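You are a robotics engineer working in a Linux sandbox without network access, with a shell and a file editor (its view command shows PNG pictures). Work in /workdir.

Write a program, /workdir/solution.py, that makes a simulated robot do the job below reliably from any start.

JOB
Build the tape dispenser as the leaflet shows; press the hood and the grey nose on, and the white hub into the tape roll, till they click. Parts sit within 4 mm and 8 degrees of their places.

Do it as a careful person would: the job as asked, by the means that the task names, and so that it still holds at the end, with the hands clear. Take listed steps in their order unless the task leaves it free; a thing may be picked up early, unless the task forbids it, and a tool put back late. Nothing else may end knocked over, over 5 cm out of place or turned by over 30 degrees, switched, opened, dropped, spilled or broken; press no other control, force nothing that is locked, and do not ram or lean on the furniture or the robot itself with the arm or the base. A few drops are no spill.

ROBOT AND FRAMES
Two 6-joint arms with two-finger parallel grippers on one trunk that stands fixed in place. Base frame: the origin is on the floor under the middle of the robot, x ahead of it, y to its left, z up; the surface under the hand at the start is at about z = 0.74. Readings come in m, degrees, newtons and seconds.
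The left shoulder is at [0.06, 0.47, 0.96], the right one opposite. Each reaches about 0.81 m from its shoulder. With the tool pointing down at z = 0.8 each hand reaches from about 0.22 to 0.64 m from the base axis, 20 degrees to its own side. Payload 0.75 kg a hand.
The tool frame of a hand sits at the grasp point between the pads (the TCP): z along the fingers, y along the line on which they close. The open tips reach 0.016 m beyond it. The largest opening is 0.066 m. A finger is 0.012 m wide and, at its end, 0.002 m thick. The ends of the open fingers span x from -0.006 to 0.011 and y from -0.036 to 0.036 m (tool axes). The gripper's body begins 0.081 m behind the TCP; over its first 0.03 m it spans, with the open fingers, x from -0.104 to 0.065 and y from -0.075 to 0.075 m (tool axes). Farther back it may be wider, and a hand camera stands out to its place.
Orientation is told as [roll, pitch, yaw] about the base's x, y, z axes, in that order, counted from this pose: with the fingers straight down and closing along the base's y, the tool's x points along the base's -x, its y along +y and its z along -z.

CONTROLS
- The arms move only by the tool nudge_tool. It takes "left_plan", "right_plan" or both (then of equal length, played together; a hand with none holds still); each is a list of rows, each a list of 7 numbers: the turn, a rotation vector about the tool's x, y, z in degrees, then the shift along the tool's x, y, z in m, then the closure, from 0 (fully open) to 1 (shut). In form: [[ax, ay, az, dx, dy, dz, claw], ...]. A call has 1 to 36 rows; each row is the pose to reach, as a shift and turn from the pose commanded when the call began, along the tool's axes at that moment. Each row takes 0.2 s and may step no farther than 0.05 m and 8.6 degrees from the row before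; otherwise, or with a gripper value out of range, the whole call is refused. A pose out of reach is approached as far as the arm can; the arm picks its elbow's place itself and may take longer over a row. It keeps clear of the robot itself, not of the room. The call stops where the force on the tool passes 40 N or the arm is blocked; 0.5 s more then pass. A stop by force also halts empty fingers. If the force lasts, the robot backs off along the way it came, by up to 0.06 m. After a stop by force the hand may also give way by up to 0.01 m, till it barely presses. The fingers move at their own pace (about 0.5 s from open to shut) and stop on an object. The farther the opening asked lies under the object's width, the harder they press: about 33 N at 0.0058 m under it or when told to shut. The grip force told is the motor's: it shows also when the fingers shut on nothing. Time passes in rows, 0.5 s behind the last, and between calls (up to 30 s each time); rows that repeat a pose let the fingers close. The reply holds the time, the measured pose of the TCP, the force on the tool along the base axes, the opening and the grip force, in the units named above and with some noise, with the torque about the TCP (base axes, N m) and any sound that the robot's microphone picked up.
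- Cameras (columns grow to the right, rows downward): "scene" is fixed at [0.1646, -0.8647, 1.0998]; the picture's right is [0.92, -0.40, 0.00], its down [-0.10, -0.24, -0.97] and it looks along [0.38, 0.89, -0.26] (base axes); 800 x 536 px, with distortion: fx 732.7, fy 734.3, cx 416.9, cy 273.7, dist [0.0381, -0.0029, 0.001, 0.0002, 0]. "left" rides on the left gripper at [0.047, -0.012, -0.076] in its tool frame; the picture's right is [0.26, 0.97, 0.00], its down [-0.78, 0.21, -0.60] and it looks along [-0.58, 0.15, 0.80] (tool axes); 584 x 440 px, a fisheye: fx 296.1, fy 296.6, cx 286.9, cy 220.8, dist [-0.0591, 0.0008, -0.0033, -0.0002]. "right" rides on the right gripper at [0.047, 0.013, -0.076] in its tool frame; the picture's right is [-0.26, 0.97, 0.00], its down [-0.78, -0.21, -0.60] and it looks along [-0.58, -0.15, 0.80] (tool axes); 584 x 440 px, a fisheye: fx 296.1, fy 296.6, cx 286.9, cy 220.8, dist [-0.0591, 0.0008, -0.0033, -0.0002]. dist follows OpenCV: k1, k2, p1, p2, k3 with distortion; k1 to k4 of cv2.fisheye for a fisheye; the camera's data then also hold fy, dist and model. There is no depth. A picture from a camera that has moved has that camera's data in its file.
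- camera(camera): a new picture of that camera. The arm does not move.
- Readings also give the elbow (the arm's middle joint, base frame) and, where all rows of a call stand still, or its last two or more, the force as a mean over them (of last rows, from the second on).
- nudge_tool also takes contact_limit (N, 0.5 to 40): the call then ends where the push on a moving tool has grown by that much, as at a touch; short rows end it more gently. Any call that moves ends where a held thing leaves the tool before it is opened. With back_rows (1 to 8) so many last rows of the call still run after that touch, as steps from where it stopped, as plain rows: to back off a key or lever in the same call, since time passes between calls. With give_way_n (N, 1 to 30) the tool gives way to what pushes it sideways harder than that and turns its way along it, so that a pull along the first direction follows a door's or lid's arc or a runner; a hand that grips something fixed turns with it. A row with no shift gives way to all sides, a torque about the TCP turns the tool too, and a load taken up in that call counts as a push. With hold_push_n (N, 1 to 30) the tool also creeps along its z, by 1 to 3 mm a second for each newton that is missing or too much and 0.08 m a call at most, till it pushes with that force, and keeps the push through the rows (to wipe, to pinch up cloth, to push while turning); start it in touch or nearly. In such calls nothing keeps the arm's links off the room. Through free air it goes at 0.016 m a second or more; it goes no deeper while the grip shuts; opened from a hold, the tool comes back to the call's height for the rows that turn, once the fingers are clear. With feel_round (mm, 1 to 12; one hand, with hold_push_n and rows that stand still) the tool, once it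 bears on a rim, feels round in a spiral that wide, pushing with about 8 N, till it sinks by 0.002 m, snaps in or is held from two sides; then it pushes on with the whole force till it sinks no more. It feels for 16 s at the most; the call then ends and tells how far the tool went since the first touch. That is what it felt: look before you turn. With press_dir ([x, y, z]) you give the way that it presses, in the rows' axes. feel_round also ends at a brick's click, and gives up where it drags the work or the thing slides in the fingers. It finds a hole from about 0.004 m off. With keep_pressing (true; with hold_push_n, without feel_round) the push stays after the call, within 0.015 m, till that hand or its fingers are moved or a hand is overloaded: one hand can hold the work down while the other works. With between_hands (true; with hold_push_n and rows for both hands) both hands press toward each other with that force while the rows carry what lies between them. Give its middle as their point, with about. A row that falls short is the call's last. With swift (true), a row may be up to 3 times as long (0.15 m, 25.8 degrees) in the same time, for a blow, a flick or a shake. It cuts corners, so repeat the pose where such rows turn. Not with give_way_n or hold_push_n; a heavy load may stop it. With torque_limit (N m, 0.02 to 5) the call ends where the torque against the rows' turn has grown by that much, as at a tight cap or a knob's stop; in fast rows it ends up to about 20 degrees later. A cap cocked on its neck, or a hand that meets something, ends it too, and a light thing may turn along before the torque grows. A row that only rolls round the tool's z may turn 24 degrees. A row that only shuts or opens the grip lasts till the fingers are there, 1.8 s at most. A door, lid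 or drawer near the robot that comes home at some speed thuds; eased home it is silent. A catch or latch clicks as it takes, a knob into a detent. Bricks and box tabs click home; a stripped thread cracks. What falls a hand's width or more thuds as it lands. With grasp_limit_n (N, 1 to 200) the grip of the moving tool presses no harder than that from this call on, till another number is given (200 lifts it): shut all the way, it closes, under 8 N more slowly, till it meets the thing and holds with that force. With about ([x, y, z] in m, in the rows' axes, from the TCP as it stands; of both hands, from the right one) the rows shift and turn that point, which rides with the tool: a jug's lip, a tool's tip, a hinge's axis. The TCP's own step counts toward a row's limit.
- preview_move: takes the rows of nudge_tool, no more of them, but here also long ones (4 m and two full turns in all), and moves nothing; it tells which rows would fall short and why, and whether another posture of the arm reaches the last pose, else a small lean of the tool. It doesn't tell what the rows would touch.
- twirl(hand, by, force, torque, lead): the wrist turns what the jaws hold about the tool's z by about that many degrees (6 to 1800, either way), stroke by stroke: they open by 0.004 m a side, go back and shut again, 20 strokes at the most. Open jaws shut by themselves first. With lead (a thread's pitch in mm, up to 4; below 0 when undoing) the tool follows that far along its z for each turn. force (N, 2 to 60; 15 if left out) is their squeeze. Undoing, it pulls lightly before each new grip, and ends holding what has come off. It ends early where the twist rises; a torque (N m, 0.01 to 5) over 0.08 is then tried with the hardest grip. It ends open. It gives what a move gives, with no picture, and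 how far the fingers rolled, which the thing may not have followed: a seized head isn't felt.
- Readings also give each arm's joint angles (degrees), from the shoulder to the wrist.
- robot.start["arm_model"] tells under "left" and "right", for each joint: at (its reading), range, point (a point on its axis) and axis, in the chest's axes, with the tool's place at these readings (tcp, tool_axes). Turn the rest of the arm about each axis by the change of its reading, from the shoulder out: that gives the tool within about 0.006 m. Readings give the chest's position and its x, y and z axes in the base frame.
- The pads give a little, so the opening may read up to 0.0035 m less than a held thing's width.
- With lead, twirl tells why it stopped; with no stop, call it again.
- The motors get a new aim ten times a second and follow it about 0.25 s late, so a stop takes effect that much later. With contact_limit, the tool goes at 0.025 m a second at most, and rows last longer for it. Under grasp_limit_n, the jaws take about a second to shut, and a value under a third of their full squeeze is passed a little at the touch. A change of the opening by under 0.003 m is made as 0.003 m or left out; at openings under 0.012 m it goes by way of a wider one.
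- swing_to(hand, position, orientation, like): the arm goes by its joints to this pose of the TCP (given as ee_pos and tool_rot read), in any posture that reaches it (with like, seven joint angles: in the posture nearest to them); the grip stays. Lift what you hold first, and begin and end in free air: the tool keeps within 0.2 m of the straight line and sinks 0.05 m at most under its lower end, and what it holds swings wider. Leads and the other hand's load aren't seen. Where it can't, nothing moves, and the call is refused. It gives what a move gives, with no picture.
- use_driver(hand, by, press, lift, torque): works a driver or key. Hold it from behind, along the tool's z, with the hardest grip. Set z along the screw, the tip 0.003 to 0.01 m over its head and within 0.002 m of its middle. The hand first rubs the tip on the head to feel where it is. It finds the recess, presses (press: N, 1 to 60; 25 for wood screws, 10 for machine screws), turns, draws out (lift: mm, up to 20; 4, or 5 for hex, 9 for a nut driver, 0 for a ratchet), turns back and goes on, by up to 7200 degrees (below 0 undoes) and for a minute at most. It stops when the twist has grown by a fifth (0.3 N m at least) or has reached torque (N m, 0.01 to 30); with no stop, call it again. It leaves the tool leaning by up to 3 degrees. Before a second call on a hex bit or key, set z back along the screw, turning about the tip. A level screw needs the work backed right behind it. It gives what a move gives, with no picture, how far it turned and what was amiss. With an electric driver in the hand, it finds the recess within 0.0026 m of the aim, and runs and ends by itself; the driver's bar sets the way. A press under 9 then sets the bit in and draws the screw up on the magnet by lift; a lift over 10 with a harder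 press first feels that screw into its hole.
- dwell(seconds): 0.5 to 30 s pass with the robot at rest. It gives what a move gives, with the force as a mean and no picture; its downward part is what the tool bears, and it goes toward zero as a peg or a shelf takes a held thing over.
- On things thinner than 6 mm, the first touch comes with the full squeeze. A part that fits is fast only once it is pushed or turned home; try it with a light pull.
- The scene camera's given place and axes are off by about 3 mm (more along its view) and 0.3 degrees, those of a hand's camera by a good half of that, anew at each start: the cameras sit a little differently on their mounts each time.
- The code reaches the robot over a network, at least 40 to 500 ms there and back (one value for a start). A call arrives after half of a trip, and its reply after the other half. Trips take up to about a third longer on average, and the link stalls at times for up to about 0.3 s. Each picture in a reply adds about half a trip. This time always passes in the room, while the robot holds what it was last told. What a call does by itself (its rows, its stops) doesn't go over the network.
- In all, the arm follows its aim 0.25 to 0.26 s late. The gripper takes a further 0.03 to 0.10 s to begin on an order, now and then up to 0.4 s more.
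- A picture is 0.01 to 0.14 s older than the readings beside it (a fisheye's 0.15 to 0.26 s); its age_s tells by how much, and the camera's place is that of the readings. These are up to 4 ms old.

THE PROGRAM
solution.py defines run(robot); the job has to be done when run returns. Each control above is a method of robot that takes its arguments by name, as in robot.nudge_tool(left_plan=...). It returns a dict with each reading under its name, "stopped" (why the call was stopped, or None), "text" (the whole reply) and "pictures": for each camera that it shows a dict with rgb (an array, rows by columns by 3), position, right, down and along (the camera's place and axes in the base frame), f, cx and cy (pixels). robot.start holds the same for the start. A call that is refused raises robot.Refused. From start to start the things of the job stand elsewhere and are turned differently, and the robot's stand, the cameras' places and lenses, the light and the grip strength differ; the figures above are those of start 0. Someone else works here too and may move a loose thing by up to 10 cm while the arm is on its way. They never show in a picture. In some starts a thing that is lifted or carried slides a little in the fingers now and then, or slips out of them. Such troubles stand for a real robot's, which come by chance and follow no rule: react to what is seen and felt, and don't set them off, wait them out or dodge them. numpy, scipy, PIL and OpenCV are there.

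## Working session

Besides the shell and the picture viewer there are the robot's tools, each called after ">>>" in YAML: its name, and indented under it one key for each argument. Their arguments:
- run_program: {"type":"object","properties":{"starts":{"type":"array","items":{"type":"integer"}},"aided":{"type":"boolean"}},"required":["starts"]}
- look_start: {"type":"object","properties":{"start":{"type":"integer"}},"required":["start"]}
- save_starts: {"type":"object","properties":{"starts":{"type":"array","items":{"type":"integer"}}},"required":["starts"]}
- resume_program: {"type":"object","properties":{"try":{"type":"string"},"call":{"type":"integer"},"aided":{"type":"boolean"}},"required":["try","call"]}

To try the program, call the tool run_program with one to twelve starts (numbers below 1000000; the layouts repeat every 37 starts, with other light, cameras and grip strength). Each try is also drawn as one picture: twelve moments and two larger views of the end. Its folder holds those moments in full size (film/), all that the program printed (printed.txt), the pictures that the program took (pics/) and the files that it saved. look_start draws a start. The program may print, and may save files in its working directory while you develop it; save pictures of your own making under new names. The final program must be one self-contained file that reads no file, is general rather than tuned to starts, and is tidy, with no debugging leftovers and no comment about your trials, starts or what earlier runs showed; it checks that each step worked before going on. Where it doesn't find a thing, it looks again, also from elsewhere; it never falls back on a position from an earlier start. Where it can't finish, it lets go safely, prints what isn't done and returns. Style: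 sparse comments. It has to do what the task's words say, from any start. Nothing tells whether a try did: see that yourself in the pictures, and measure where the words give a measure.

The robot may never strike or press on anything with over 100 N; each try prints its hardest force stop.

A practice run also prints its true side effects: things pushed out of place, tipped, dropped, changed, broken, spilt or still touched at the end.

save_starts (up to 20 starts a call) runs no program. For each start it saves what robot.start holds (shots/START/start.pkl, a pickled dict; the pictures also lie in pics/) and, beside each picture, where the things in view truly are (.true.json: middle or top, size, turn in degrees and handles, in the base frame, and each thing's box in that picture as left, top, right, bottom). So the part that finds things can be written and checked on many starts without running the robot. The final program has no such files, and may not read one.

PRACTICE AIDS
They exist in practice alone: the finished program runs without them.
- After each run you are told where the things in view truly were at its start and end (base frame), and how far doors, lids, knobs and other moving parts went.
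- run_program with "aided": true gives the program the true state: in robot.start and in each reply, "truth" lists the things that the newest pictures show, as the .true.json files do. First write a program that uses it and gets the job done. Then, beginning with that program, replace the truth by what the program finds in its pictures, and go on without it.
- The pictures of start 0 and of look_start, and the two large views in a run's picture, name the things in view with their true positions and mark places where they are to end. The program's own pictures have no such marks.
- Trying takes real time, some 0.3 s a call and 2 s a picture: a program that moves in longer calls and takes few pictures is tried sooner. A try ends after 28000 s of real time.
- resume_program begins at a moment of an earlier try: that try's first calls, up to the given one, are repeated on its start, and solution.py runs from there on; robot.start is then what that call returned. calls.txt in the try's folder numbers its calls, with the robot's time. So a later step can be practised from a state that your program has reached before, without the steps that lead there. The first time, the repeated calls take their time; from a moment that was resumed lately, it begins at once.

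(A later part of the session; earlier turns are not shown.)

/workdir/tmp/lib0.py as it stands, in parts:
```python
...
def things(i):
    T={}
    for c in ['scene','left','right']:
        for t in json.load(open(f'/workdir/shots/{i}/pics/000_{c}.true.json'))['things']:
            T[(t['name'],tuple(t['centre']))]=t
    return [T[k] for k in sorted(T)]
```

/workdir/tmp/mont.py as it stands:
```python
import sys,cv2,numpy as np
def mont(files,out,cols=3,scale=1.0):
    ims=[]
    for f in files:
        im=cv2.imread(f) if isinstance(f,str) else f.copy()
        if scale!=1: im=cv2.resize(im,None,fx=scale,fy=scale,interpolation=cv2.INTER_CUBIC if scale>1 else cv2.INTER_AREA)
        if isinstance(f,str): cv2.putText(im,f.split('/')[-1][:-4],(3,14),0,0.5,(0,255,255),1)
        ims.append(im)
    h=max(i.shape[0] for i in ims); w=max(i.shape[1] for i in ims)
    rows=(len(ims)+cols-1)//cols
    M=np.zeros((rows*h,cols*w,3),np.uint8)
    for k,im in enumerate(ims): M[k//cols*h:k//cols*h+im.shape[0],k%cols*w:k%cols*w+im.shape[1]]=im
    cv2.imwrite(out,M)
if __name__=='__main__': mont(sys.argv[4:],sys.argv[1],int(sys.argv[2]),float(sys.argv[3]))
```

```bash
cd /workdir && cat src/c_vision.py src/d_kin.py && cat tmp/dev.py
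```

```text
# ---------------------------------------------------------------- pictures

class View:
    """A picture, with its lens and the pose of its camera."""

    def __init__(self, picture):
        self.focal = np.array([picture["f"], picture.get("fy", picture["f"])])
        self.middle = np.array([picture["cx"], picture["cy"]])
        self.dist = np.r_[np.array(picture.get("dist", []), float), np.zeros(5)][:5]
        self.fisheye = picture.get("model") == "fisheye"
        u, _, vt = np.linalg.svd(np.array([picture["right"], picture["down"], picture["along"]]).T)
        self.told = pose(picture["position"], u @ vt)
        self.pose = self.told
        self.rgb = np.asarray(picture["rgb"])[..., :3].astype(np.float32)
        self.size = np.array(self.rgb.shape[1::-1])
        self.hiding = []
        self.balance = np.zeros(3)

    def project(self, P):
        """Pixels of points that are given in the camera's frame."""
        k = self.dist
        if self.fisheye:
            r = np.hypot(P[..., 0], P[..., 1]) + 1e-12
            a = np.minimum(np.arctan2(r, P[..., 2]), 1.45)
            a2 = a * a
            scale = a * (1 + a2 * (k[0] + a2 * (k[1] + a2 * (k[2] + a2 * k[3])))) / r
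            return P[..., :2] * scale[..., None] * self.focal + self.middle
        x, y = (np.clip(P[..., i] / np.maximum(P[..., 2], 1e-6), -1.5, 1.5) for i in (0, 1))
        r2 = x * x + y * y
        s = 1 + r2 * (k[0] + r2 * (k[1] + r2 * k[4]))
        bent = np.stack([x * s + 2 * k[2] * x * y + k[3] * (r2 + 2 * x * x),
                         y * s + k[2] * (r2 + 2 * y * y) + 2 * k[3] * x * y], -1)
        return bent * self.focal + self.middle

    def pixels(self, P):
        return self.project(apply(inv(self.pose), P))

    def rays(self, uv):
        K = np.array([[self.focal[0], 0, self.middle[0]], [0, self.focal[1], self.middle[1]], [0, 0, 1]])
        uv = np.ascontiguousarray(uv, float).reshape(-1, 1, 2)
        xy = cv2.fisheye.undistortPoints(uv, K, self.dist[:4]) if self.fisheye else cv2.undistortPoints(uv, K, self.dist)
        return unit(np.c_[xy[:, 0], np.ones(len(xy))]) @ self.pose[:3, :3].T

    def covers(self, uv, margin=3):
        inside = np.all((uv > margin) & (uv < self.size - 1 - margin), axis=-1)
        if self.fisheye:
            inside &= np.linalg.norm(uv - self.middle, axis=-1) < 0.98 * self.focal[0] - margin
        return inside

    def sample(self, uv, image=None):
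        image = self.rgb if image is None else image
        flat = uv.reshape(-1, 2).astype(np.float32)
        padded = np.zeros((-(-len(flat) // 256) * 256, 2), np.float32)
        padded[:len(flat)] = flat
        out = cv2.remap(image, padded.reshape(-1, 256, 2), None, cv2.INTER_LINEAR, borderMode=cv2.BORDER_REPLICATE)
        return out.reshape(len(padded), -1)[:len(flat)].reshape(uv.shape[:-1] + image.shape[2:])


def cast(origin, rays, things):
    """Depth, normal, paint and index of what each ray meets first among (shape, pose) pairs."""
    depth, normal = np.full(len(rays), 9.0), np.zeros((len(rays), 3))
    paint, which = np.full(len(rays), ANY), np.full(len(rays), -1)
    for index, (shape, T) in enumerate(things):
        R = T[:3, :3]
        o, d = (origin - T[:3, 3]) @ R, rays @ R
        to = shape.centres - o
        tangent2 = (to * to).sum(1) - shape.radii ** 2
        near = d @ to.T >= np.where(tangent2 > 0, np.sqrt(np.abs(tangent2)), -9)
        for k in np.flatnonzero(near.any(0)):
            rows = np.flatnonzero(near[:, k])
            t, n = shape.solids[k].cast(o, d[rows])
            nearer = t < depth[rows]
            rows = rows[nearer]
            depth[rows], normal[rows] = t[nearer], n[nearer] @ R.T
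            paint[rows], which[rows] = shape.solids[k].paint, index
    return depth, normal, paint, which


class Contour:
    """The points of the things' edges that a view should show."""

    def __init__(self, view, things, others=(), step=4.0):
        eye = view.pose[:3, 3]
        rows = np.vstack([np.c_[apply(T, s.edges[:, :3]), (s.edges[:, 3:12].reshape(-1, 3) @ T[:3, :3].T).reshape(-1, 9),
                                s.edges[:, 12], np.full(len(s.edges), k)] for k, (s, T) in enumerate(things)])
        sight = rows[:, :3] - eye
        front1, front2 = ((rows[:, k:k + 3] * sight).sum(1) < 0 for k in (6, 9))
        crease = (rows[:, 6:9] * rows[:, 9:12]).sum(1) < 0.9
        rows = rows[(front1 != front2) | (front1 & crease)]
        uv = view.pixels(rows[:, :3])
        run = view.pixels(rows[:, :3] + rows[:, 3:6]) - uv
        length = np.linalg.norm(run, axis=1) * view.covers(uv)
        keep = np.diff(np.floor(np.cumsum(length) / step), prepend=0) > 0
        rows, uv, along = rows[keep], uv[keep], unit(run[keep])
        across = np.c_[-along[:, 1], along[:, 0]]
        self.count = 0
        if not len(rows):
            return
        P = rows[:, :3]
        rays = view.rays(uv + np.array([-2.0, -0.3, 0.3, 2.0])[:, None, None] * across)
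        met = cast(eye, rays, [*things, *others, *((s, view.pose @ T) for s, T in view.hiding)])
        depth, normal, paint, which = (m.reshape((4, len(P)) + m.shape[1:]) for m in met)
        off = ((eye + rays.reshape(4, -1, 3) * depth[..., None] - P) * normal).sum(2)

        def same(a, b):
            return (paint[a] == paint[b]) & ((which[a] < 0) | (((normal[a] * normal[b]).sum(1) > 0.9) & (np.abs(off[a] - off[b]) < 0.8 * MM)))

        distance = np.linalg.norm(P - eye, axis=1)
        own = (which[1:3] == rows[:, 13]) & (np.abs(off[1:3]) < 0.3 * MM)
        free = own | (depth[1:3] > distance - 1.5 * MM)
        keep = own.any(0) & free.all(0) & ~same(1, 2) & (paint != HIDDEN).all(0)
        clean = same(0, 1) & same(2, 3)

        # A bevelled edge shows a little inside the sharp one.
        n1, n2, bevel = rows[:, 6:9], rows[:, 9:12], rows[:, 12:13]
        mid = unit(n1 + n2)
        grazing = unit(np.cross(rows[:, 3:6], P - eye))
        grazing *= np.sign((grazing * mid).sum(1))[:, None]
        outline = ~own.all(0) | (((n1 * (P - eye)).sum(1) < 0) != ((n2 * (P - eye)).sum(1) < 0))
        P = P + bevel * (np.where(outline[:, None], grazing, mid) - mid / (mid * n1).sum(1, keepdims=True))
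        blur = np.where(outline, 0.1, 0.6) * bevel[:, 0] * view.focal[0] / distance

        self.count = int(keep.sum())
        self.points, self.along, self.across = P[keep], along[keep], across[keep]
        self.uv = view.pixels(self.points)
        self.paints = np.c_[np.where(clean, paint[1], paint[0]), np.where(clean, paint[2], paint[3])][keep]
        self.noise = np.hypot(np.where(clean, 0.4, 1.0), blur)[keep]
        self.owner = rows[keep, 13].astype(int)
        self.outline = outline[keep]
        self.view = view

    def jacobian(self, pivot):
        """Pixels across the edge for each part of a step of the things."""
        g = np.stack([((self.view.pixels(self.points + 1e-5 * a) - self.uv) * self.across).sum(1) / 1e-5 for a in (X, Y, Z)], 1)
        return np.c_[g, np.cross(self.points - pivot, g)]

    def find(self, reach):
        """Looks across each edge: offsets and merits of the likely matches."""
        s = np.arange(-reach - 3, reach + 4.0)
        lines = self.uv[:, None] + s[:, None] * self.across[:, None]
        colour = sum(self.view.sample(lines + t * self.along[:, None]) for t in (-1.2, 0, 1.2)) / 3
        slope = np.linalg.norm(colour[:, 2:] - colour[:, :-2], axis=2)
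        a, b, c = slope[:, 1:-3], slope[:, 2:-2], slope[:, 3:-1]
        offset = s[3:-3] + np.clip(0.5 * (a - c) / np.minimum(a - 2 * b + c, -1e-6), -0.5, 0.5)
        contrast = b / (colour[:, 3:-3].mean(2) * 0.06 + 5)
        merit = np.where((b >= a) & (b > c) & self.view.covers(lines[:, 3:-3]), contrast ** 2 / (1 + contrast ** 2), 0)
        tint = tints(colour) - self.view.balance
        merit *= looks_like(tint[:, :-6], self.paints[:, :1]) * looks_like(tint[:, 6:], self.paints[:, 1:])
        return offset, merit


def tints(rgb):
    """Log brightness, blue against red, green against both."""
    r, g, b = np.moveaxis(np.log(rgb + 8), -1, 0)
    return np.stack([(r + g + b) / 3, b - r, g - (r + b) / 2], -1)


def looks_like(tint, paint):
    low, high, soft = TINTS[paint, 0], TINTS[paint, 1], TINTS[paint, 2]
    beyond = np.maximum(np.maximum(low - tint, tint - high), 0) / soft
    return 1 / (1 + (beyond ** 2).sum(-1))


def match(offset, merit, J, noise, cov, prior_step, rng):
    """The step that lays the edges on their matches, its covariance, and each edge's support."""
    reach = offset.shape[1] // 2
    blur = max(1.0, reach / 6)
    starts = [np.zeros(6)]
    if reach > 4:
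        table = cv2.GaussianBlur(merit.astype(np.float32), (2 * int(3 * blur) + 1, 1), blur) * blur * 2.5
        table = np.pad(np.log1p(np.minimum(table, 1) * 3), ((0, 0), (1, 1)))
        some = rng.permutation(len(J))[:250]
        root = np.linalg.cholesky(cov)
        draws = rng.normal(size=(1500, 6)) * rng.uniform(0.3, 1.3, (1500, 1))
        steps = prior_step + draws @ root.T
        columns = np.clip(np.rint(steps @ J[some].T).astype(int) + reach + 1, 0, 2 * reach + 2)
        starts += list(steps[np.argsort(-table[some, columns].sum(1))[:5]])
    best = np.argsort(-merit, axis=1)[:, :5]
    offset, merit = np.take_along_axis(offset, best, 1), np.take_along_axis(merit, best, 1)
    known = np.linalg.inv(cov)
    results = []
    for step in starts:
        for width in np.r_[np.geomspace(1.5 * blur, 0.4, 9), 0.3, 0.3]:
            variance = noise ** 2 + width ** 2
            residual = offset - (J @ step)[:, None]
            like = merit * np.exp(-0.5 * residual ** 2 / variance[:, None])
            share = like / (like.sum(1, keepdims=True) + 0.15)
            info = (J * (0.25 * share.sum(1) / variance)[:, None]).T @ J + known
            step = step + np.linalg.solve(info, J.T @ (0.25 * (share * residual).sum(1) / variance) + known @ (prior_step - step))
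        score = 0.25 * np.log1p(like.sum(1) / 0.15).sum() - 0.5 * (step - prior_step) @ known @ (step - prior_step)
        results.append((score, step, np.linalg.inv(info), like.max(1)))
    return max(results, key=lambda r: r[0])[1:]


class Fit:
    """Fits things, as one rigid group, to views. The prior is a covariance of a step about the pivot."""

    def __init__(self, views, things, others, cov, pivot, step=4.0, rounds=3):
        self.move, self.cov, self.quality, self.count = np.eye(4), cov, 0.0, 0
        rng = np.random.default_rng(0)
        for turn in range(rounds):
            moved = [(shape, self.move @ T) for shape, T in things]
            contours = [c for c in (Contour(v, moved, others, step) for v in views) if c.count]
            if sum(c.count for c in contours) < 8:
                self.quality, self.count = 0.0, 0
                return
            at = apply(self.move, pivot)
            J = np.vstack([c.jacobian(at) for c in contours])
            doubt = np.sqrt(np.percentile(((J @ cov) * J).sum(1), 80))
            reach = int(np.clip(2.5 * doubt / 2.5 ** turn + 3, 4, 30)) if turn < rounds - 1 else 4
            offset, merit = (np.vstack(part) for part in zip(*(c.find(reach) for c in contours)))
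            noise = np.concatenate([c.noise for c in contours])
            change, self.cov, self.support = match(offset, merit, J, noise, cov, difference(np.eye(4), self.move, at), rng)
            self.move = motion(change, at) @ self.move
            self.contours, self.count, self.quality = contours, len(J), float(self.support.mean())


# ---------------------------------------------------------------- the arms' geometry

DOWN = np.diag([-1.0, 1.0, -1.0])


def about_y(a):
    c, s = np.cos(a), np.sin(a)
    return np.array([[c, 0, s], [0, 1, 0], [-s, 0, c]])


def about_z(a):
    c, s = np.cos(a), np.sin(a)
    return np.array([[c, -s, 0], [s, c, 0], [0, 0, 1]])


def read_pose(reply, side):
    return pose(reply[side + "_ee_pos"], Rotation.from_euler("xyz", reply[side + "_tool_rot"], degrees=True).as_matrix() @ DOWN)


class Chain:
    """Waist, shoulder, elbow and a three-joint wrist, in the base frame."""

    def __init__(self, model, chest):
        joints = [0, 1, 3, 4, 5, 6]
        point = np.array(model["point"])[joints]
        self.signs = np.where(np.arange(6) % 3 == 0, np.sign(model["axis"][0][2]), 1.0)
        self.signs[5] = self.signs[0]
        self.low, self.high = np.sort(np.array(model["range"])[joints] * self.signs[:, None] * DEG, 1).T
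        self.shoulder = point[1] + np.round(chest, 3)
        upper = point[2] - point[1]
        self.upper, self.fore, self.hand = (np.linalg.norm(v) for v in (upper, point[4] - point[2], model["tcp"] - point[4]))
        waist = model["at"][0] * self.signs[0] * DEG
        self.crook = np.arctan2(upper @ about_z(waist)[:, 0], upper[2]) - model["at"][1] * DEG

    def links(self, q):
        """The tool's pose, and each joint's place and axis."""
        R0 = about_z(q[0])
        elbow = self.shoulder + R0 @ about_y(q[1] + self.crook)[:, 2] * self.upper
        R2 = R0 @ about_y(q[1] + q[2])
        wrist = elbow + R2[:, 2] * self.fore
        R4 = R2 @ about_z(q[3]) @ about_y(q[4])
        tool = pose(wrist + R4[:, 2] * self.hand, R4 @ about_z(q[5]))
        return (tool, np.array([self.shoulder, self.shoulder, elbow, wrist, wrist, wrist]),
                np.array([Z, R0[:, 1], R0[:, 1], R2[:, 2], R4[:, 1], R4[:, 2]]))

    def tool(self, q):
        return self.links(q)[0]

    def jacobian(self, q, point=None):
        tool, places, axes = self.links(q)
        return np.vstack([np.cross(axes, (tool[:3, 3] if point is None else point) - places).T, axes.T])

    def solve(self, T, near=None):
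        """Joint angles for a pose, with the wrist bent as in near, or None out of reach."""
        to = T[:3, 3] - T[:3, 2] * self.hand - self.shoulder
        span = np.linalg.norm(to)
        bend = (span ** 2 - self.upper ** 2 - self.fore ** 2) / (2 * self.upper * self.fore)
        if abs(bend) >= 1:
            return None
        bend = np.arccos(bend)
        lean = np.arctan2(np.hypot(to[0], to[1]), to[2]) - np.arctan2(self.fore * np.sin(bend), self.upper + self.fore * np.cos(bend))
        waist = np.arctan2(to[1], to[0])
        W = (about_z(waist) @ about_y(lean + bend)).T @ T[:3, :3]
        q = np.array([waist, lean - self.crook, bend + self.crook, np.arctan2(W[1, 2], W[0, 2]),
                      np.arccos(np.clip(W[2, 2], -1, 1)), np.arctan2(W[2, 1], -W[2, 0])])
        if near is not None:
            if near[4] < 0:
                q[3:] = q[3] + np.pi, -q[4], q[5] + np.pi
            q = near + (q - near + np.pi) % (2 * np.pi) - np.pi
        return q

    def slack(self, q):
        """The least angle that is left to a joint's stop."""
        return min((q - self.low).min(), (self.high - q).min())


import sys,json,glob,pickle,os,types,time
os.environ["OMP_NUM_THREADS"]=os.environ["OPENBLAS_NUM_THREADS"]="1"
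import numpy as np,cv2; cv2.setNumThreads(1)
sys.path.insert(0,'/workdir/tmp')
from mont import mont
for f in sorted(glob.glob('/workdir/src/*.py')):
    exec(compile(open(f).read(),f,'exec'),globals())
np.set_printoptions(precision=2,suppress=True,linewidth=170)
def loadpic(f):
    c=json.load(open(f[:-4]+'.json')); c['rgb']=cv2.imread(f)[...,::-1]; return c
def show(view,things,others=(),scale=2,step=3,crop=None,gamma=0.8,sup=True):
    im=(255*(view.rgb[...,::-1]/255.)**gamma).astype(np.uint8)
    im=cv2.resize(im,None,fx=scale,fy=scale,interpolation=cv2.INTER_CUBIC)
    c=Contour(view,things,others,step)
    if c.count:
        off,mer=c.find(3); s=(mer*np.exp(-0.5*off**2/(c.noise[:,None]**2+0.09))).max(1)
        for p,k in zip(c.uv,s):
            q=((p+0.5)*scale-0.5)*16
            cv2.circle(im,(int(q[0]),int(q[1])),14 if scale>1.5 else 8,(0,255,0) if k>0.3 else (0,0,255),-1,cv2.LINE_AA,4)
        if crop=='auto':
            lo=c.uv.min(0);hi=c.uv.max(0);m=(lo+hi)/2;h=max(hi-lo)/2+12; crop=(m[0]-h,m[1]-h,m[0]+h,m[1]+h)
    if crop is not None and not isinstance(crop,str):
        x0,y0,x1,y1=[max(0,int(v*scale)) for v in crop]; im=im[y0:y1,x0:x1]
    return np.ascontiguousarray(im)
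def fmt(s): return np.r_[np.asarray(s)[:3]*1e3,np.degrees(np.asarray(s)[3:])]
def plot(series,w=420,h=260,title=''):
    im=np.full((h,w,3),255,np.uint8)
    xs=np.concatenate([s[0] for s in series]); ys=np.concatenate([s[1] for s in series])
    x0,x1,y0,y1=xs.min(),xs.max(),ys.min(),ys.max()
    f=lambda x,y:(int(20+(x-x0)/(x1-x0+1e-9)*(w-30)),int(h-15-(y-y0)/(y1-y0+1e-9)*(h-40)))
    if y0<0<y1: cv2.line(im,f(x0,0),f(x1,0),(200,200,200))
    for s,col in zip(series,[(255,0,0),(0,0,255),(0,150,0),(200,0,200),(0,150,200),(0,0,0)]*3):
        P=[f(*p) for p in zip(s[0],s[1])]
        for p in P: cv2.circle(im,p,2,col,-1)
        if len(s)>2: cv2.polylines(im,[np.array(P)],False,col)
    cv2.putText(im,f'{title} x[{x0:.2f},{x1:.2f}] y[{y0:.2f},{y1:.2f}]',(3,14),0,0.45,(0,0,0)); return im
```

```bash
cd /workdir && cat tmp/geo.py tmp/data.py tmp/lib0.py tmp/mont.py tmp/p_grip.py tmp/p_servo2.py; cat shots/0/pics/*scene*.true.json | head -c 3000; ls shots/0/pics
```

```text
from data import *
def build(p):
    S={}
    S['board']=Shape(block(280,640,-9,0,WOOD,-40,spacing=2),
      *[block(p.bw,p.bl,0,p.bh,BROWN,sx*(p.bx+p.bw/2),sy*(p.by-p.bl/2)) for sx in(-1,1) for sy in(-1,1)],
      *[block(p.bm,p.bw,0,p.bh,BROWN,sx*(p.bx+p.bw-p.bm/2),sy*(p.by+p.bw/2)) for sx in(-1,1) for sy in(-1,1)],
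      block(p.tw,p.tl,0,p.th,BROWN,30,-220,holes=[rectangle(p.tpw,p.tpl,30,y) for y in(-190,-250)]),
      block(p.tw,p.tl,0,p.tf,BROWN,30,-220),
      block(p.rw,p.rl,0,p.rh,BROWN,10,220),
      block(p.gw,p.gl,0,p.gh,BROWN,-120,-150),
      Prism(circle(p.so,-115,210),0,p.sh,BROWN,holes=[circle(p.si,-115,210)]),
      block(p.hw,p.hw,0,p.hh,BROWN,-115,70),
      block(p.cw,p.cl,0,p.ch,BROWN,-120,-65),
      *[block(p.pw,p.pl,0,p.ph,BROWN,-120+sx*p.px,-65+sy*p.py) for sx in(-1,1) for sy in(-1,1)])
    S['base']=Shape(block(66,192,0,p.floor,BLUE),block(66,192,p.floor,22,BLUE,holes=[rectangle(p.slw,p.sll,sx*p.slx,p.sly) for sx in(-1,1)]+[rectangle(p.pkw,p.pkl,0,y) for y in(p.pk1,p.pk2)]))
    S['plate']=Shape(Prism(mirrored([(40,-41),(40,p.a1),(p.a2,41),(p.a3,41),(p.a4,p.a5),(p.a4,p.a6)]),-3,3,BLUE,frame=SIDEWAYS))
    S['hub']=Shape(Prism(circle(p.fd),p.f0,p.f1,WHITE),Prism(circle(p.dd),p.d0,p.f0,WHITE),Prism(circle(p.cd,sides=20),-p.c1,p.c1,WHITE),Prism(circle(p.ad,sides=16),-27,27,WHITE))
    S['roll']=Shape(Prism(circle(p.ro),-7,7,TAPE,holes=[circle(p.ri)]))
    S['roller']=Shape(Prism(circle(p.yd,sides=20),-p.yl,p.yl,YELLOW,frame=SIDEWAYS,bevel=0.7),Prism(circle(p.yp,sides=16),-p.ypl,p.ypl,GREY,frame=SIDEWAYS))
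    S['weight']=Shape(block(p.w1,p.w2,-18,p.w3,IRON))
    fork=[(p.fy+a,b) for a,b in mirrored([(p.k1,p.top),(p.k1,p.k5),(p.k2,p.k5),(p.k3,p.k4),(p.k3,p.k6)])]
    S['hood']=Shape(block(p.how,p.hol,0,p.top,BLUE,bevel=p.bev if 0 else 2),block(p.pow,p.pol,p.top,p.pot,BLUE,0,p.poy,bevel=1),*[Prism(fork,sx*p.fx-p.ft,sx*p.fx+p.ft,BLUE,frame=SIDEWAYS) for sx in(-1,1)])
    return S
par=dict(bw=8,bl=16,bh=5,bx=33.6,by=96.6,bm=22,tw=60,tl=104,th=6,tf=2,tpw=42,tpl=26,rw=86,rl=104,rh=14,gw=18,gl=10,gh=6,so=102,si=78,sh=23,hw=26,hh=21,cw=10,cl=22,ch=3.5,pw=4,pl=4,ph=13,px=17,py=5,
 floor=8,slw=8,sll=82,slx=19.5,sly=41,pkw=42,pkl=26,pk1=-38,pk2=-68,a1=-5,a2=15,a3=6,a4=3.5,a5=37,a6=27,fd=81,f0=7,f1=9,dd=76,d0=-8,cd=14,c1=14.5,ad=6,ro=94,ri=76,yd=14,yl=12.5,yp=5,ypl=21,w1=40,w2=24,w3=18,
 fy=16,k1=8,k2=5,k3=3,k4=38,k5=42,k6=32,top=26,how=48,hol=64,pow=19,pol=10,pot=37,poy=-18,fx=17,ft=2)
par={k:v+0.013 for k,v in par.items()}
P0={(r,s,t.tobytes()):p for r,s,t,p in pickle.load(open('poses.pkl','rb'))}
obs=[];poses={}
def addrun(run,V,st):
    W=V[0].W
    items=[('board',I,None),('base',I,(run,'base')),('plate',at(-14,220,43),(run,'p1')),('plate',at(34,220,43),(run,'p2')),('hub',at(-115,70,29),(run,'hub')),('roll',at(-115,210,30),(run,'roll')),('roller',at(-120,-65.5,10.5),(run,'roller'))]
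    for n,T,k in items[1:]: poses[k]=dict(T=I,cov=spread(0.7,0.5) if n!='base' else spread([0.4,0.4,0.05],[0.02,0.02,0.2]),pivot=T[:3,3])
    for i,t in enumerate(st['truth']):
        if t['name'] in('iron weight','weight hood') and t['tilt']==0:
            n=t['name'].split()[1]; T=inv(W)@pose(t['centre'],about_z((t['yaw']+90)*DEG))
            if n=='hood': T=T@at(0,0,-21)
            items.append((n,T,(run,n,i))); poses[run,n,i]=dict(T=I,cov=spread([1,1,0.1],[0.05,0.05,1]),pivot=T[:3,3])
    for i,v in enumerate(V):
        k=(run,v.side,v.told.tobytes())
        if k in P0:
            v.pose=P0[k]; obs.append(dict(view=v,cam=(run,i),items=items,others=lambda S:[(TABLE_TOP,I)])); poses[run,i]=dict(T=I,cov=spread(3,1),pivot=apply(v.pose,[0,0,0.1]))
for run in(4,9,17,23): addrun(run,*views(run))
for r,w in((8,(3,2,1.5,1)),(4,(1,0.6,0.4))): par=ba(obs,build,par,poses,iters=3,reach=r,width=w,psig=2,verbose=r==4)
for k in poses:
    if isinstance(k[1],str) and k[0] in(4,9): print(k,fmt(difference(poses[k]['T'],I,poses[k]['pivot'])))
pickle.dump([(o['view'].run,o['view'].side,o['view'].told,o['view'].pose) for o in obs],open('poses.pkl','wb'))
pickle.dump([(o['view'].run,o['view'].side,o['view'].read,o['view'].W@o['view'].pose@inv(o['view'].mount),poses[o['cam']]['post'],o['view'].reply) for o in obs],open('truetool.pkl','wb'))
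def best(name,n=2):
    L=[]
    for o in obs:
        for (nm,_,_),th in zip(o['items'],o['things']):
            if nm==name:
                c=Contour(o['view'],[th],[t for t in o['things'] if t is not th]); L.append((c.count,id(o),o,th)); break
    L.sort(key=lambda l:-l[0]); return [cv2.resize(show(o['view'],[th],[t for t in o['things'] if t is not th],scale=4,crop='auto',step=2),(440,440)) for _,_,o,th in L[:n*3:3]]
mont(sum([best(n) for n in('hood','base','plate','hub','roller','roll')],[]),'a.png',4)
from ba import *
I=np.eye(4)
def views(run):
    D=pickle.load(open(f'../runs/005_start{run}/log.pkl','rb')); log=D['log']; st=D['start']
    W=pose(np.r_[[t for t in st['truth'] if t['name']=='dispenser base'][0]['centre'][:2],0.749])
    s0=pickle.load(open(f'../shots/{run}/start.pkl','rb')); out=[]
    for s in('left','right'):
        mount=inv(read_pose(s0,s))@View(s0['pictures'][s]).told
        idx=[k for k,e in enumerate(log) if e['kind']=='pic' and e['side']==s]
        V=[]
        for k in idx:
            v=View(log[k]['pic']); v.gap=log[k-1]['r'][s+'_finger_gap']; v.side=s; v.run=run; v.W=W; v.reply=log[k-1]['r']; v.read=v.told@inv(mount); V.append(v)
        for v in V: v.pose=mount
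        F=Fit([v for v in V if v.gap>0.065][:8],[(f,pose(Y*sg*0.033)) for f,sg in zip(FINGERS,(1,-1))],[],spread(1.8,0.18),mount[:3,3])
        true=inv(F.move)@mount
        for v in V:
            v.mount=true; v.hiding=[(f,inv(true)@pose(Y*sg*v.gap/2)) for f,sg in zip(FINGERS,(1,-1))]; v.pose=inv(W)@v.read@true
        out+=V
    return out,st
import json,pickle,numpy as np
def things(i):
    T={}
    for c in ['scene','left','right']:
        for t in json.load(open(f'/workdir/shots/{i}/pics/000_{c}.true.json'))['things']:
            T[(t['name'],tuple(t['centre']))]=t
    return [T[k] for k in sorted(T)]
import sys,cv2,numpy as np
def mont(files,out,cols=3,scale=1.0):
    ims=[]
    for f in files:
        im=cv2.imread(f) if isinstance(f,str) else f.copy()
        if scale!=1: im=cv2.resize(im,None,fx=scale,fy=scale,interpolation=cv2.INTER_CUBIC if scale>1 else cv2.INTER_AREA)
        if isinstance(f,str): cv2.putText(im,f.split('/')[-1][:-4],(3,14),0,0.5,(0,255,255),1)
        ims.append(im)
    h=max(i.shape[0] for i in ims); w=max(i.shape[1] for i in ims)
    rows=(len(ims)+cols-1)//cols
    M=np.zeros((rows*h,cols*w,3),np.uint8)
    for k,im in enumerate(ims): M[k//cols*h:k//cols*h+im.shape[0],k%cols*w:k%cols*w+im.shape[1]]=im
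    cv2.imwrite(out,M)
if __name__=='__main__': mont(sys.argv[4:],sys.argv[1],int(sys.argv[2]),float(sys.argv[3]))
import pickle
def run(robot):
    log=[]; st=robot.start
    rng=np.random.default_rng(int(st['left_ee_pos'][0]*1e4))
    def strip(r): return {k:v for k,v in r.items() if k not in('pictures','truth')}
    C={s:Chain(st['arm_model'][s],st['chest position']) for s in('left','right')}
    cmd={}; Q={}
    def swing(s,T):
        e=Rotation.from_matrix(T[:3,:3]@DOWN).as_euler('xyz',degrees=True)
        r=robot.swing_to(hand=s,position=list(T[:3,3]),orientation=list(e)); cmd[s]=T; Q[s]=C[s].solve(T); return r
    def goq(s,q,claw=0,speed=1.,hold=0,tag='',**kw):
        c=C[s]; q0=Q[s]; T0=cmd[s]; n=1
        while True:
            P=[T0]+[c.tool(q0+(q-q0)*k/n) for k in range(1,n+1)]
            d=np.array([difference(b,a,a[:3,3]) for a,b in zip(P,P[1:])])
            if np.linalg.norm(d[:,:3],axis=1).max()<0.04*speed and np.linalg.norm(d[:,3:],axis=1).max()<8*DEG*speed: break
            n+=1
        P=P[1:]+[P[-1]]*hold
        while P:
            part,P=P[:18],P[18:]
            rows=[[*map(float,rotvec(inv(cmd[s])@T)/DEG),*map(float,(inv(cmd[s])@T)[:3,3]),claw] for T in part]
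            r=robot.nudge_tool(**{s+'_plan':rows},**kw); cmd[s]=part[-1]
            if r['stopped']: print('stopped',r['stopped'])
        Q[s]=q
        log.append(dict(kind='move',tag=tag,side=s,q=q,r=strip(r))); return r
    park={'left':pose((0.25,0.5,1.0),DOWN),'right':pose((0.25,-0.5,1.0),DOWN)}
    for s in C: swing(s,park[s])
    def pic(s):
        r=robot.camera(camera=s); log.append(dict(kind='pic',side=s,pic=dict(r['pictures'][s])))
    # left camera looks along -y at the right hand
    cam=inv(read_pose(st,'left'))@View(st['pictures']['left']).told
    for dist in (0.17,):
      eye=np.array([0.36,-0.05+dist,1.0]); tgt=np.array([0.36,-0.05,1.0])
      z=unit(tgt-eye)@rot(X*-25*DEG).T; y=unit(Z-z*z[2]); best=None
      for sg in(1,-1):
        Tc=pose(eye,np.array([np.cross(sg*y,z),sg*y,z]).T); T=Tc@inv(cam); q=C['left'].solve(T); print(sg,q if q is None else q/DEG,T[:3,3])
      z=unit(tgt-eye)@rot(X*25*DEG).T; y=unit(Z-z*z[2])
      Tc=pose(eye,np.array([np.cross(y,z),y,z]).T); T=Tc@inv(cam); q=C['left'].solve(T); print(q/DEG,T[:3,3])
      goq('left',q)
      for yaw in (0,90,180,-90):
        q=C['right'].solve(pose((0.36,-0.09,0.93),about_z(yaw*DEG)@DOWN))
        for cl in (0,1):
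          goq('right',q,claw=cl,hold=4); pic('left'); pic('right')
    pickle.dump(dict(log=log,start={k:v for k,v in st.items() if k!='pictures'}),open('log.pkl','wb'))
import pickle
def run(robot):
    log=[]; st=robot.start
    rng=np.random.default_rng(int(st['left_ee_pos'][0]*1e4))
    def strip(r): return {k:v for k,v in r.items() if k not in('pictures','truth')}
    C={s:Chain(st['arm_model'][s],st['chest position']) for s in('left','right')}
    cmd={}; Q={}
    def swing(s,T):
        e=Rotation.from_matrix(T[:3,:3]@DOWN).as_euler('xyz',degrees=True)
        r=robot.swing_to(hand=s,position=list(T[:3,3]),orientation=list(e)); cmd[s]=T; Q[s]=C[s].solve(T); return r
    def goq(s,q,claw=0,speed=1.,hold=0,tag='',**kw):
        c=C[s]; q0=Q[s]; T0=cmd[s]; n=1
        while True:
            P=[T0]+[c.tool(q0+(q-q0)*k/n) for k in range(1,n+1)]
            d=np.array([difference(b,a,a[:3,3]) for a,b in zip(P,P[1:])])
            if np.linalg.norm(d[:,:3],axis=1).max()<0.04*speed and np.linalg.norm(d[:,3:],axis=1).max()<8*DEG*speed: break
            n+=1
        P=P[1:]+[P[-1]]*hold
        while P:
            part,P=P[:18],P[18:]
            rows=[[*map(float,rotvec(inv(cmd[s])@T)/DEG),*map(float,(inv(cmd[s])@T)[:3,3]),claw] for T in part]
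            r=robot.nudge_tool(**{s+'_plan':rows},**kw); cmd[s]=part[-1]
            if r['stopped']: print('stopped',r['stopped'])
        Q[s]=q
        log.append(dict(kind='move',tag=tag,side=s,q=q,r=strip(r))); return r
    park={'left':pose((0.25,0.5,1.0),DOWN),'right':pose((0.25,-0.5,1.0),DOWN)}
    for s in C: swing(s,park[s])
    s='right'; c=C[s]
    q=c.solve(pose((0.5,-0.1,0.93),about_y(-25*DEG)@DOWN)); goq(s,q-np.array([2,4,-2,2,2,2])*DEG); goq(s,q,speed=0.2)
    one=np.array([1,1,-1,1,1,1])
    for k in range(12): goq(s,q,tag='still')
    for k in range(60): q=q+one*np.array([0.04,0.04,0.04,0.08,0.08,0.08])*DEG; goq(s,q,tag='fine')
    for k in range(12): goq(s,q,tag='still2')
    for k in range(40): q=q+np.array([0,0,0,0,0.08,0])*DEG; goq(s,q,tag='wrist')
    for k in range(40): q=q+np.array([0.04,0,0,0,0,0])*DEG; goq(s,q,tag='waist')
    pickle.dump(dict(log=log,start={k:v for k,v in st.items() if k!='pictures'}),open('log.pkl','wb'))
{"time_s": 0.0, "things": [{"name": "side plate", "centre": [0.536, 0.15, 0.792], "size": [0.08, 0.006, 0.082], "yaw": -90.0, "tilt": 0, "foot_top_z": [0.751, 0.833], "box": [366, 260, 387, 314]}, {"name": "iron weight", "centre": [0.644, -0.369, 0.767], "size": [0.024, 0.04, 0.036], "yaw": -148.0, "tilt": 0, "foot_top_z": [0.749, 0.785], "box": [643, 413, 697, 467]}, {"name": "side plate", "centre": [0.584, 0.15, 0.792], "size": [0.08, 0.006, 0.082], "yaw": -90.0, "tilt": 0, "foot_top_z": [0.751, 0.833], "box": [394, 256, 417, 310]}, {"name": "iron weight", "centre": [0.644, -0.014, 0.767], "size": [0.024, 0.04, 0.036], "yaw": 92.0, "tilt": 0, "foot_top_z": [0.749, 0.785], "box": [473, 311, 507, 343]}, {"name": "guide roller", "centre": [0.43, -0.136, 0.76], "size": [0.014, 0.014, 0.042], "yaw": -90.0, "tilt": 90, "foot_top_z":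 [0.752, 0.767], "box": [357, 381, 393, 397]}, {"name": "tape hub", "centre": [0.435, 0.0, 0.778], "size": [0.081, 0.081, 0.054], "yaw": -90.0, "tilt": 180, "foot_top_z": [0.751, 0.805], "box": [311, 316, 374, 352]}, {"name": "weight hood", "centre": [0.53, -0.366, 0.77], "size": [0.064, 0.048, 0.042], "yaw": 180.0, "tilt": 0, "foot_top_z": [0.749, 0.791], "box": [524, 423, 612, 500]}, {"name": "grey tape nose", "centre": [0.378, -0.308, 0.757], "size": [0.017, 0.025, 0.025], "yaw": -19.0, "tilt": 90, "foot_top_z": [0.749, 0.766], "box": [371, 459, 402, 490]}, {"name": "new tape roll", "centre": [0.435, 0.14, 0.779], "size": [0.094, 0.094, 0.014], "yaw": -90.0, "tilt": 180, "foot_top_z": [0.772, 0.786], "box": [280, 292, 346, 318]}, {"name": "dispenser work board", "centre": [0.51, -0.07, 0.758], "size": [0.64, 0.28, 0.036], "yaw": -90.0, "tilt": 0, "foot_top_z": [0.74, 0.776], "box": [255, 290, 689, 545]}, {"name": "dispenser base", "centre": [0.55, -0.07, 0.76], "size": [0.192, 0.066, 0.022], "yaw": -90.0, "tilt": 0, "foot_top_z": [0.749, 0.771], "box": [395, 322, 507, 393]}]}000_left.json
000_left.png
000_left.true.json
000_right.json
000_right.png
000_right.true.json
000_scene.json
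000_scene.png
000_scene.true.json
```

View /workdir/start0/pics/000_scene.png

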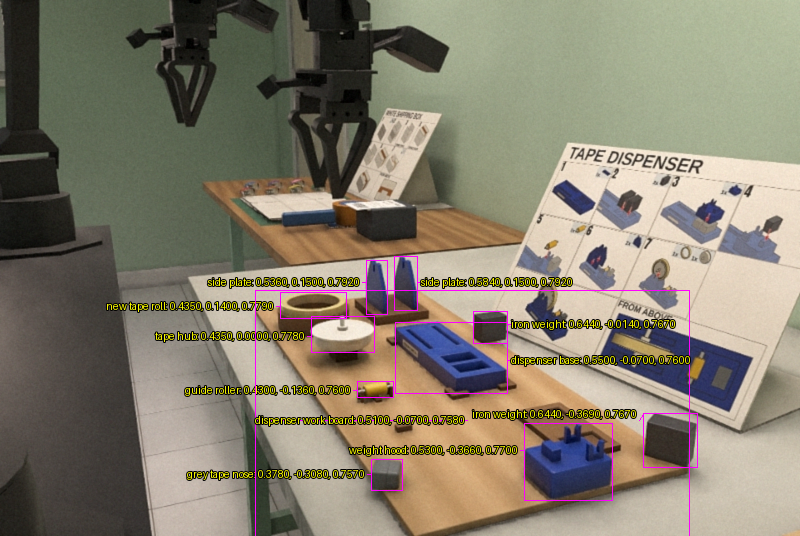

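View /workdir/start0/pics/000_right.png

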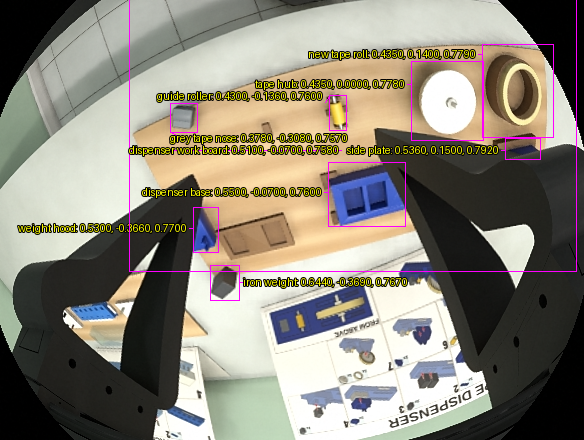

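```bash
cd /workdir && cat tmp/rect.py; cat tmp/ba.py; ls runs/004_start4/pics | head -80; cd tmp; python3 - <<'E'
from lib0 import *
for i in range(37):
    T=things(i)
    b=[t for t in T if t['name']=='dispenser base']
    if not b: print(i,'nobase'); continue
    c=np.array(b[0]['centre'])
    print(i,c[:2],' | '.join(f"{t['name'].split()[-1][:2]} {(t['centre'][0]-c[0])*1e3:.0f},{(t['centre'][1]-c[1])*1e3:.0f},{(t['centre'][2]-.749)*1e3:.0f} y{t['yaw']:.0f} t{t['tilt']}" for t in T if t['name'] in('iron weight','weight hood','grey tape nose')))
E
```

```text
import cv2,json,numpy as np,sys
def load(f):
    c=json.load(open(f[:-4]+'.json')); c['im']=cv2.imread(f); return c
def ray(c,u,v):
    K=np.array([[c['f'],0,c['cx']],[0,c['fy'],c['cy']],[0,0,1]])
    if c['model']=='fisheye': x=cv2.fisheye.undistortPoints(np.array([[[u,v]]],float),K,np.array(c['dist']))[0,0]
    else: x=cv2.undistortPoints(np.array([[[u,v]]],float),K,np.array(c['dist'],float))[0,0]
    d=np.array([x[0],x[1],1.]); return d/np.linalg.norm(d)
def proj(c,P):
    if c['model']=='fisheye':
        r=np.hypot(P[...,0],P[...,1])+1e-12; th=np.arctan2(r,P[...,2]); k=c['dist']; t2=th*th
        s=th*(1+t2*(k[0]+t2*(k[1]+t2*(k[2]+t2*k[3]))))/r
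        return np.stack([c['f']*P[...,0]*s+c['cx'],c['fy']*P[...,1]*s+c['cy']],-1)
    x=P[...,0]/P[...,2];y=P[...,1]/P[...,2];k=c['dist'];r2=x*x+y*y;s=1+k[0]*r2+k[1]*r2*r2
    return np.stack([c['f']*(x*s+2*k[2]*x*y+k[3]*(r2+2*x*x))+c['cx'],c['fy']*(y*s+k[2]*(r2+2*y*y)+2*k[3]*x*y)+c['cy']],-1)
def zoom(f,u,v,fov,size=700,flip=True):
    c=load(f); z=ray(c,u,v); x=np.cross([0,1,0],z); x/=np.linalg.norm(x); y=np.cross(z,x)
    if flip: x,y=-x,-y
    t=np.tan(np.radians(fov/2)); g=np.linspace(-t,t,size); X,Y=np.meshgrid(g,g)
    P=X[...,None]*x+Y[...,None]*y+z; m=proj(c,P).astype(np.float32)
    return cv2.remap(c['im'],m[...,0],m[...,1],cv2.INTER_CUBIC)
from dev import *
from scipy.spatial import cKDTree
def ba(obs,build,par,poses,iters=4,reach=4,psig=3.0,verbose=True,width=(1.5,1,0.6,0.4)):
    """obs: list of dict(view, cam=key or None, items=lambda S:[(shapename, T, posekey or None)], others=lambda S:[...]).
    poses[key]=dict(T=correction motion,cov,pivot). cam key moves all things (i.e. camera by inverse)."""
    names=list(par); p0=np.array([par[n] for n in names],float); p=p0.copy()
    keys=list(poses); N=len(p)+6*len(keys); col={k:len(p)+6*i for i,k in enumerate(keys)}
    for it in range(iters):
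        mk=lambda v:build(types.SimpleNamespace(**dict(zip(names,v))))
        S=mk(p); dS={n:np.zeros((len(s.edges),3,len(p))) for n,s in S.items()}
        for j in range(len(p)):
            for eps in(1e-4,-1e-4):
                q=p.copy(); q[j]+=eps; S2=mk(q)
                if all(len(S2[n].edges)==len(S[n].edges) for n in S):
                    for n in S: dS[n][:,:,j]=(S2[n].edges[:,:3]-S[n].edges[:,:3])/eps
                    break
            else: print('no jac',names[j])
        trees={n:cKDTree(s.edges[:,:3]) for n,s in S.items() if len(s.edges)}
        data=[]
        for o in obs:
            v=o['view']
            if 'pose0' not in o: o['pose0']=v.pose
            if o.get('cam') is not None: v.pose=inv(poses[o['cam']]['T'])@o['pose0']
            items=o['items']; th=[(S[n],(poses[k]['T'] if k is not None else np.eye(4))@T) for n,T,k in items]
            o['things']=th; o['oth']=o['others'](S) if 'others' in o else []
            c=Contour(v,th,o['oth'],3)
            if not c.count: continue
            off,mer=c.find(reach); b=np.argsort(-mer,1)[:,:4]; off=np.take_along_axis(off,b,1); mer=np.take_along_axis(mer,b,1)
            g=c.jacobian(np.zeros(3))[:,:3]; Jp=np.zeros((c.count,len(p))); blocks=[]; cols=list(range(len(p)))
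            for i,(n,T,k) in enumerate(items):
                m=c.owner==i
                if m.any():
                    idx=trees[n].query(apply(inv(th[i][1]),c.points[m]))[1]; Jp[m]=np.einsum('ni,nij->nj',g[m]@th[i][1][:3,:3],dS[n][idx])
            for k in set(k for _,_,k in items if k is not None):
                m=np.array([it_[2]==k for it_ in items])[c.owner]
                blocks.append(c.jacobian(apply(poses[k]['T'],poses[k]['pivot']))*m[:,None]); cols+=range(col[k],col[k]+6)
            if o.get('cam') is not None:
                k=o['cam']; blocks.append(c.jacobian(poses[k]['pivot'])); cols+=range(col[k],col[k]+6)
            data.append((np.hstack([Jp,*blocks]),np.array(cols),off,mer,c.noise,o))
        x=np.zeros(N); P=np.zeros((N,N)); xp=np.zeros(N); P[:len(p),:len(p)]=np.eye(len(p))/psig**2; xp[:len(p)]=p0-p
        for k in keys:
            a=col[k]; P[a:a+6,a:a+6]=np.linalg.inv(poses[k]['cov']); xp[a:a+6]=difference(np.eye(4),poses[k]['T'],apply(poses[k]['T'],poses[k]['pivot']))
        for w in (width if it<iters-1 else width[-2:]):
            H=P.copy(); b=P@(xp-x); sup=[]
            for J,cols,off,mer,noise,o in data:
                var=noise**2+w*w; r=off-(J@x[cols])[:,None]; like=mer*np.exp(-0.5*r*r/var[:,None]); sh=like/(like.sum(1,keepdims=True)+0.15)
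                H[np.ix_(cols,cols)]+=(J*(0.25*sh.sum(1)/var)[:,None]).T@J; b[cols]+=J.T@(0.25*(sh*r).sum(1)/var); sup.append(like.max(1)); o['q']=like.max(1).mean(); o['n']=len(J)
            x=x+np.linalg.solve(H,b)
        p=p+x[:len(p)]
        cams=set(o.get('cam') for o in obs)
        for k in keys:
            a=col[k]
            poses[k]['T']=poses[k]['T']@motion(x[a:a+6],poses[k]['pivot']) if k in cams else motion(x[a:a+6],apply(poses[k]['T'],poses[k]['pivot']))@poses[k]['T']
    Cv=np.linalg.inv(H); sd=np.sqrt(np.diag(Cv))
    for k in keys: poses[k]['post']=Cv[col[k]:col[k]+6,col[k]:col[k]+6]
    for o in obs:
        if o.get('cam') is not None: o['view'].pose=inv(poses[o['cam']]['T'])@o['pose0']
    if verbose: print('support %.3f'%np.concatenate(sup).mean(),', '.join(f'{n}={v:.2f}'+(f'(±{s:.1f})' if s>0.15 else '') for n,v,s in zip(names,p,sd)))
    return dict(zip(names,p))
000_left.json
000_left.png
000_right.json
000_right.png
000_scene.json
000_scene.png
010_right.json
010_right.png
012_right.json
012_right.png
014_right.json
014_right.png
017_right.json
017_right.png
019_right.json
019_right.png
021_right.json
021_right.png
024_right.json
024_right.png
026_right.json
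026_right.png
029_right.json
029_right.png
031_right.json
031_right.png
032_scene.json
032_scene.png
035_left.json
035_left.png
038_left.json
038_left.png
040_left.json
040_left.png
042_left.json
042_left.png
045_left.json
045_left.png
047_left.json
047_left.png
049_left.json
049_left.png
052_left.json
052_left.png
054_left.json
054_left.png
056_left.json
056_left.png
059_left.json
059_left.png
0 [ 0.55 -0.07] no -172,-238,8 y-19 t90 | we 94,-299,18 y-148 t0 | we 94,56,18 y92 t0 | ho -20,-296,21 y180 t0
1 [0.5  0.08] no 6,-356,-1 y10 t90 | we 76,-62,18 y-178 t0 | we 118,-216,14 y75 t16 | ho -71,-264,21 y60 t0
2 [ 0.55 -0.07] no -176,-61,8 y0 t90 | we 57,-336,9 y102 t0 | we 71,-140,18 y-35 t0 | ho -51,-241,21 y168 t0
3 [0.5  0.03] no -203,57,-1 y-130 t90 | we 123,-206,9 y-158 t0 | we 133,-295,3 y-31 t90 | ho -134,-210,21 y120 t0
4 [0.45 0.08] no -4,-357,-1 y119 t90 | we 80,119,18 y50 t0 | we 86,-95,18 y29 t0 | ho -80,-182,21 y-107 t0
5 [ 0.5  -0.02] no -192,-233,4 y-179 t115 | we 72,-23,18 y151 t0 | we 115,-189,9 y-179 t0 | ho -41,-185,21 y96 t0
6 [0.5  0.03] no -21,-207,8 y25 t90 | we 121,-97,14 y66 t16 | we 125,-165,9 y14 t0 | ho -190,-219,19 y146 t11
7 [0.5  0.03] no -118,-13,8 y128 t90 | we 48,-300,18 y-21 t0 | we 92,-66,18 y47 t0 | ho -139,-213,21 y95 t0
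8 [ 0.5  -0.02] no -142,-238,8 y35 t90 | we 98,-37,18 y66 t0 | we 119,-142,14 y-105 t14 | ho -197,-96,18 y-43 t10
9 [ 0.55 -0.02] no -149,-157,8 y-33 t90 | we 81,-208,18 y-31 t0 | we 94,-276,18 y-19 t0 | ho -50,-242,21 y99 t0
10 [ 0.45 -0.02] no 13,-376,-1 y-75 t90 | we 53,-138,18 y136 t0 | we 95,-68,18 y64 t0 | ho -128,-141,21 y4 t0
11 [0.5  0.03] no -210,34,-1 y-8 t90 | we 19,-350,3 y150 t90 | we 97,-85,18 y18 t0 | ho -127,-293,21 y77 t0
12 [0.45 0.03] no -180,18,8 y-157 t90 | we 81,-266,18 y141 t0 | we 132,-95,3 y16 t90 | ho -62,-173,21 y-153 t0
13 [ 0.5  -0.02] no -29,132,8 y-66 t90 | we 86,35,18 y33 t0 | we 113,-165,15 y-138 t19 | ho -205,-91,17 y47 t8
14 [0.45 0.08] no -148,-18,8 y-99 t90 | we 60,-131,18 y-19 t0 | we 115,-39,14 y124 t16 | ho -29,-339,18 y-133 t9
15 [0.5  0.03] no -213,-15,-1 y-14 t90 | we 55,-296,18 y-168 t0 | we 110,41,15 y75 t21 | ho -156,-315,21 y-121 t0
16 [0.55 0.03] no -149,-27,8 y92 t90 | we 114,-65,14 y128 t17 | we 133,92,3 y-22 t90 | ho -152,-267,21 y99 t0
17 [0.45 0.03] no -181,-269,8 y-170 t90 | we 28,-133,18 y52 t0 | we 88,-27,18 y76 t0 | ho -62,-159,21 y46 t0
18 [0.55 0.03] no -202,-216,-1 y22 t90 | we 82,-93,18 y-80 t0 | we 126,-172,3 y1 t90 | ho -123,-220,21 y103 t0
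19 [ 0.5  -0.02] no -109,-333,4 y-83 t116 | we 119,-152,14 y124 t14 | we 122,-267,13 y-111 t15 | ho -175,-262,21 y-61 t0
20 [ 0.55 -0.07] no -147,-111,8 y94 t90 | we 87,-58,18 y102 t0 | we 88,-235,18 y-78 t0 | ho -53,-180,21 y36 t0
21 [0.5  0.03] no -28,-223,8 y-55 t90 | we 78,22,18 y-121 t0 | we 113,-204,15 y137 t18 | ho -145,-242,21 y16 t0
22 [0.5  0.03] no -2,-139,8 y-31 t90 | we 81,-268,18 y17 t0 | we 138,-225,3 y-43 t90 | ho -162,-284,21 y-45 t0
23 [0.55 0.08] no -112,-118,8 y60 t90 | we 82,102,18 y42 t0 | we 99,-123,18 y172 t0 | ho -201,-206,18 y137 t9
24 [ 0.55 -0.02] no -61,-109,8 y-102 t90 | we 90,85,18 y146 t0 | we 94,-87,18 y149 t0 | ho -157,-286,21 y83 t0
25 [ 0.5  -0.02] no -135,-332,4 y-96 t90 | we 30,-250,20 y-90 t0 | we 115,-209,14 y91 t18 | ho -43,-314,21 y164 t0
26 [ 0.55 -0.02] no -209,178,-1 y-174 t90 | we 95,88,18 y98 t0 | we 121,-116,13 y-99 t15 | ho -33,-196,21 y-72 t0
27 [0.5  0.03] no -213,15,-1 y37 t90 | we 25,-306,18 y110 t0 | we 81,-131,18 y32 t0 | ho -151,-306,21 y-157 t0
28 [ 0.45 -0.07] no -151,-200,8 y-118 t90 | we 71,-21,18 y68 t0 | we 135,106,3 y17 t90 | ho -134,-258,21 y178 t0
29 [0.55 0.03] no 20,-384,-1 y115 t90 | we 84,-113,18 y158 t0 | we 133,-181,3 y29 t90 | ho -176,-264,21 y-66 t0
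30 [ 0.45 -0.02] no -60,-32,8 y78 t90 | we 31,-334,15 y-157 t17 | we 94,133,18 y-24 t0 | ho -75,-280,21 y165 t0
31 [0.45 0.03] no -38,-176,8 y-27 t90 | we 87,-55,18 y80 t0 | we 138,-199,3 y13 t90 | ho -40,-248,21 y77 t0
32 [0.5  0.08] no -111,-261,8 y-86 t90 | we 95,-38,18 y-57 t0 | we 133,-169,3 y10 t90 | ho -193,-177,19 y13 t11
33 [ 0.5  -0.02] no -169,-233,8 y176 t90 | we 48,-312,18 y-41 t0 | we 118,-290,9 y18 t0 | ho -39,-294,21 y144 t0
34 [ 0.5  -0.07] no -214,-177,-1 y-36 t90 | we 49,-305,18 y-110 t0 | we 121,-81,13 y-77 t15 | ho -54,-172,21 y33 t0
35 [ 0.5  -0.02] no -212,-196,-1 y179 t90 | we 89,-252,18 y-50 t0 | we 131,-171,3 y41 t90 | ho -152,-323,19 y-29 t14
36 [ 0.55 -0.02] no 18,-289,8 y6 t90 | we 87,93,18 y-161 t0 | we 108,-224,16 y-120 t23 | ho -127,-334,18 y94 t12
```

```bash
cd /workdir/tmp && python3 - <<'E'
from dev import *
mont(sorted(glob.glob('../runs/004_start4/pics/0*_right.png'))[1:]+sorted(glob.glob('../runs/004_start4/pics/0*_left.png'))[1:],'a.png',5,0.62)
E
```

```text
(no output)
```

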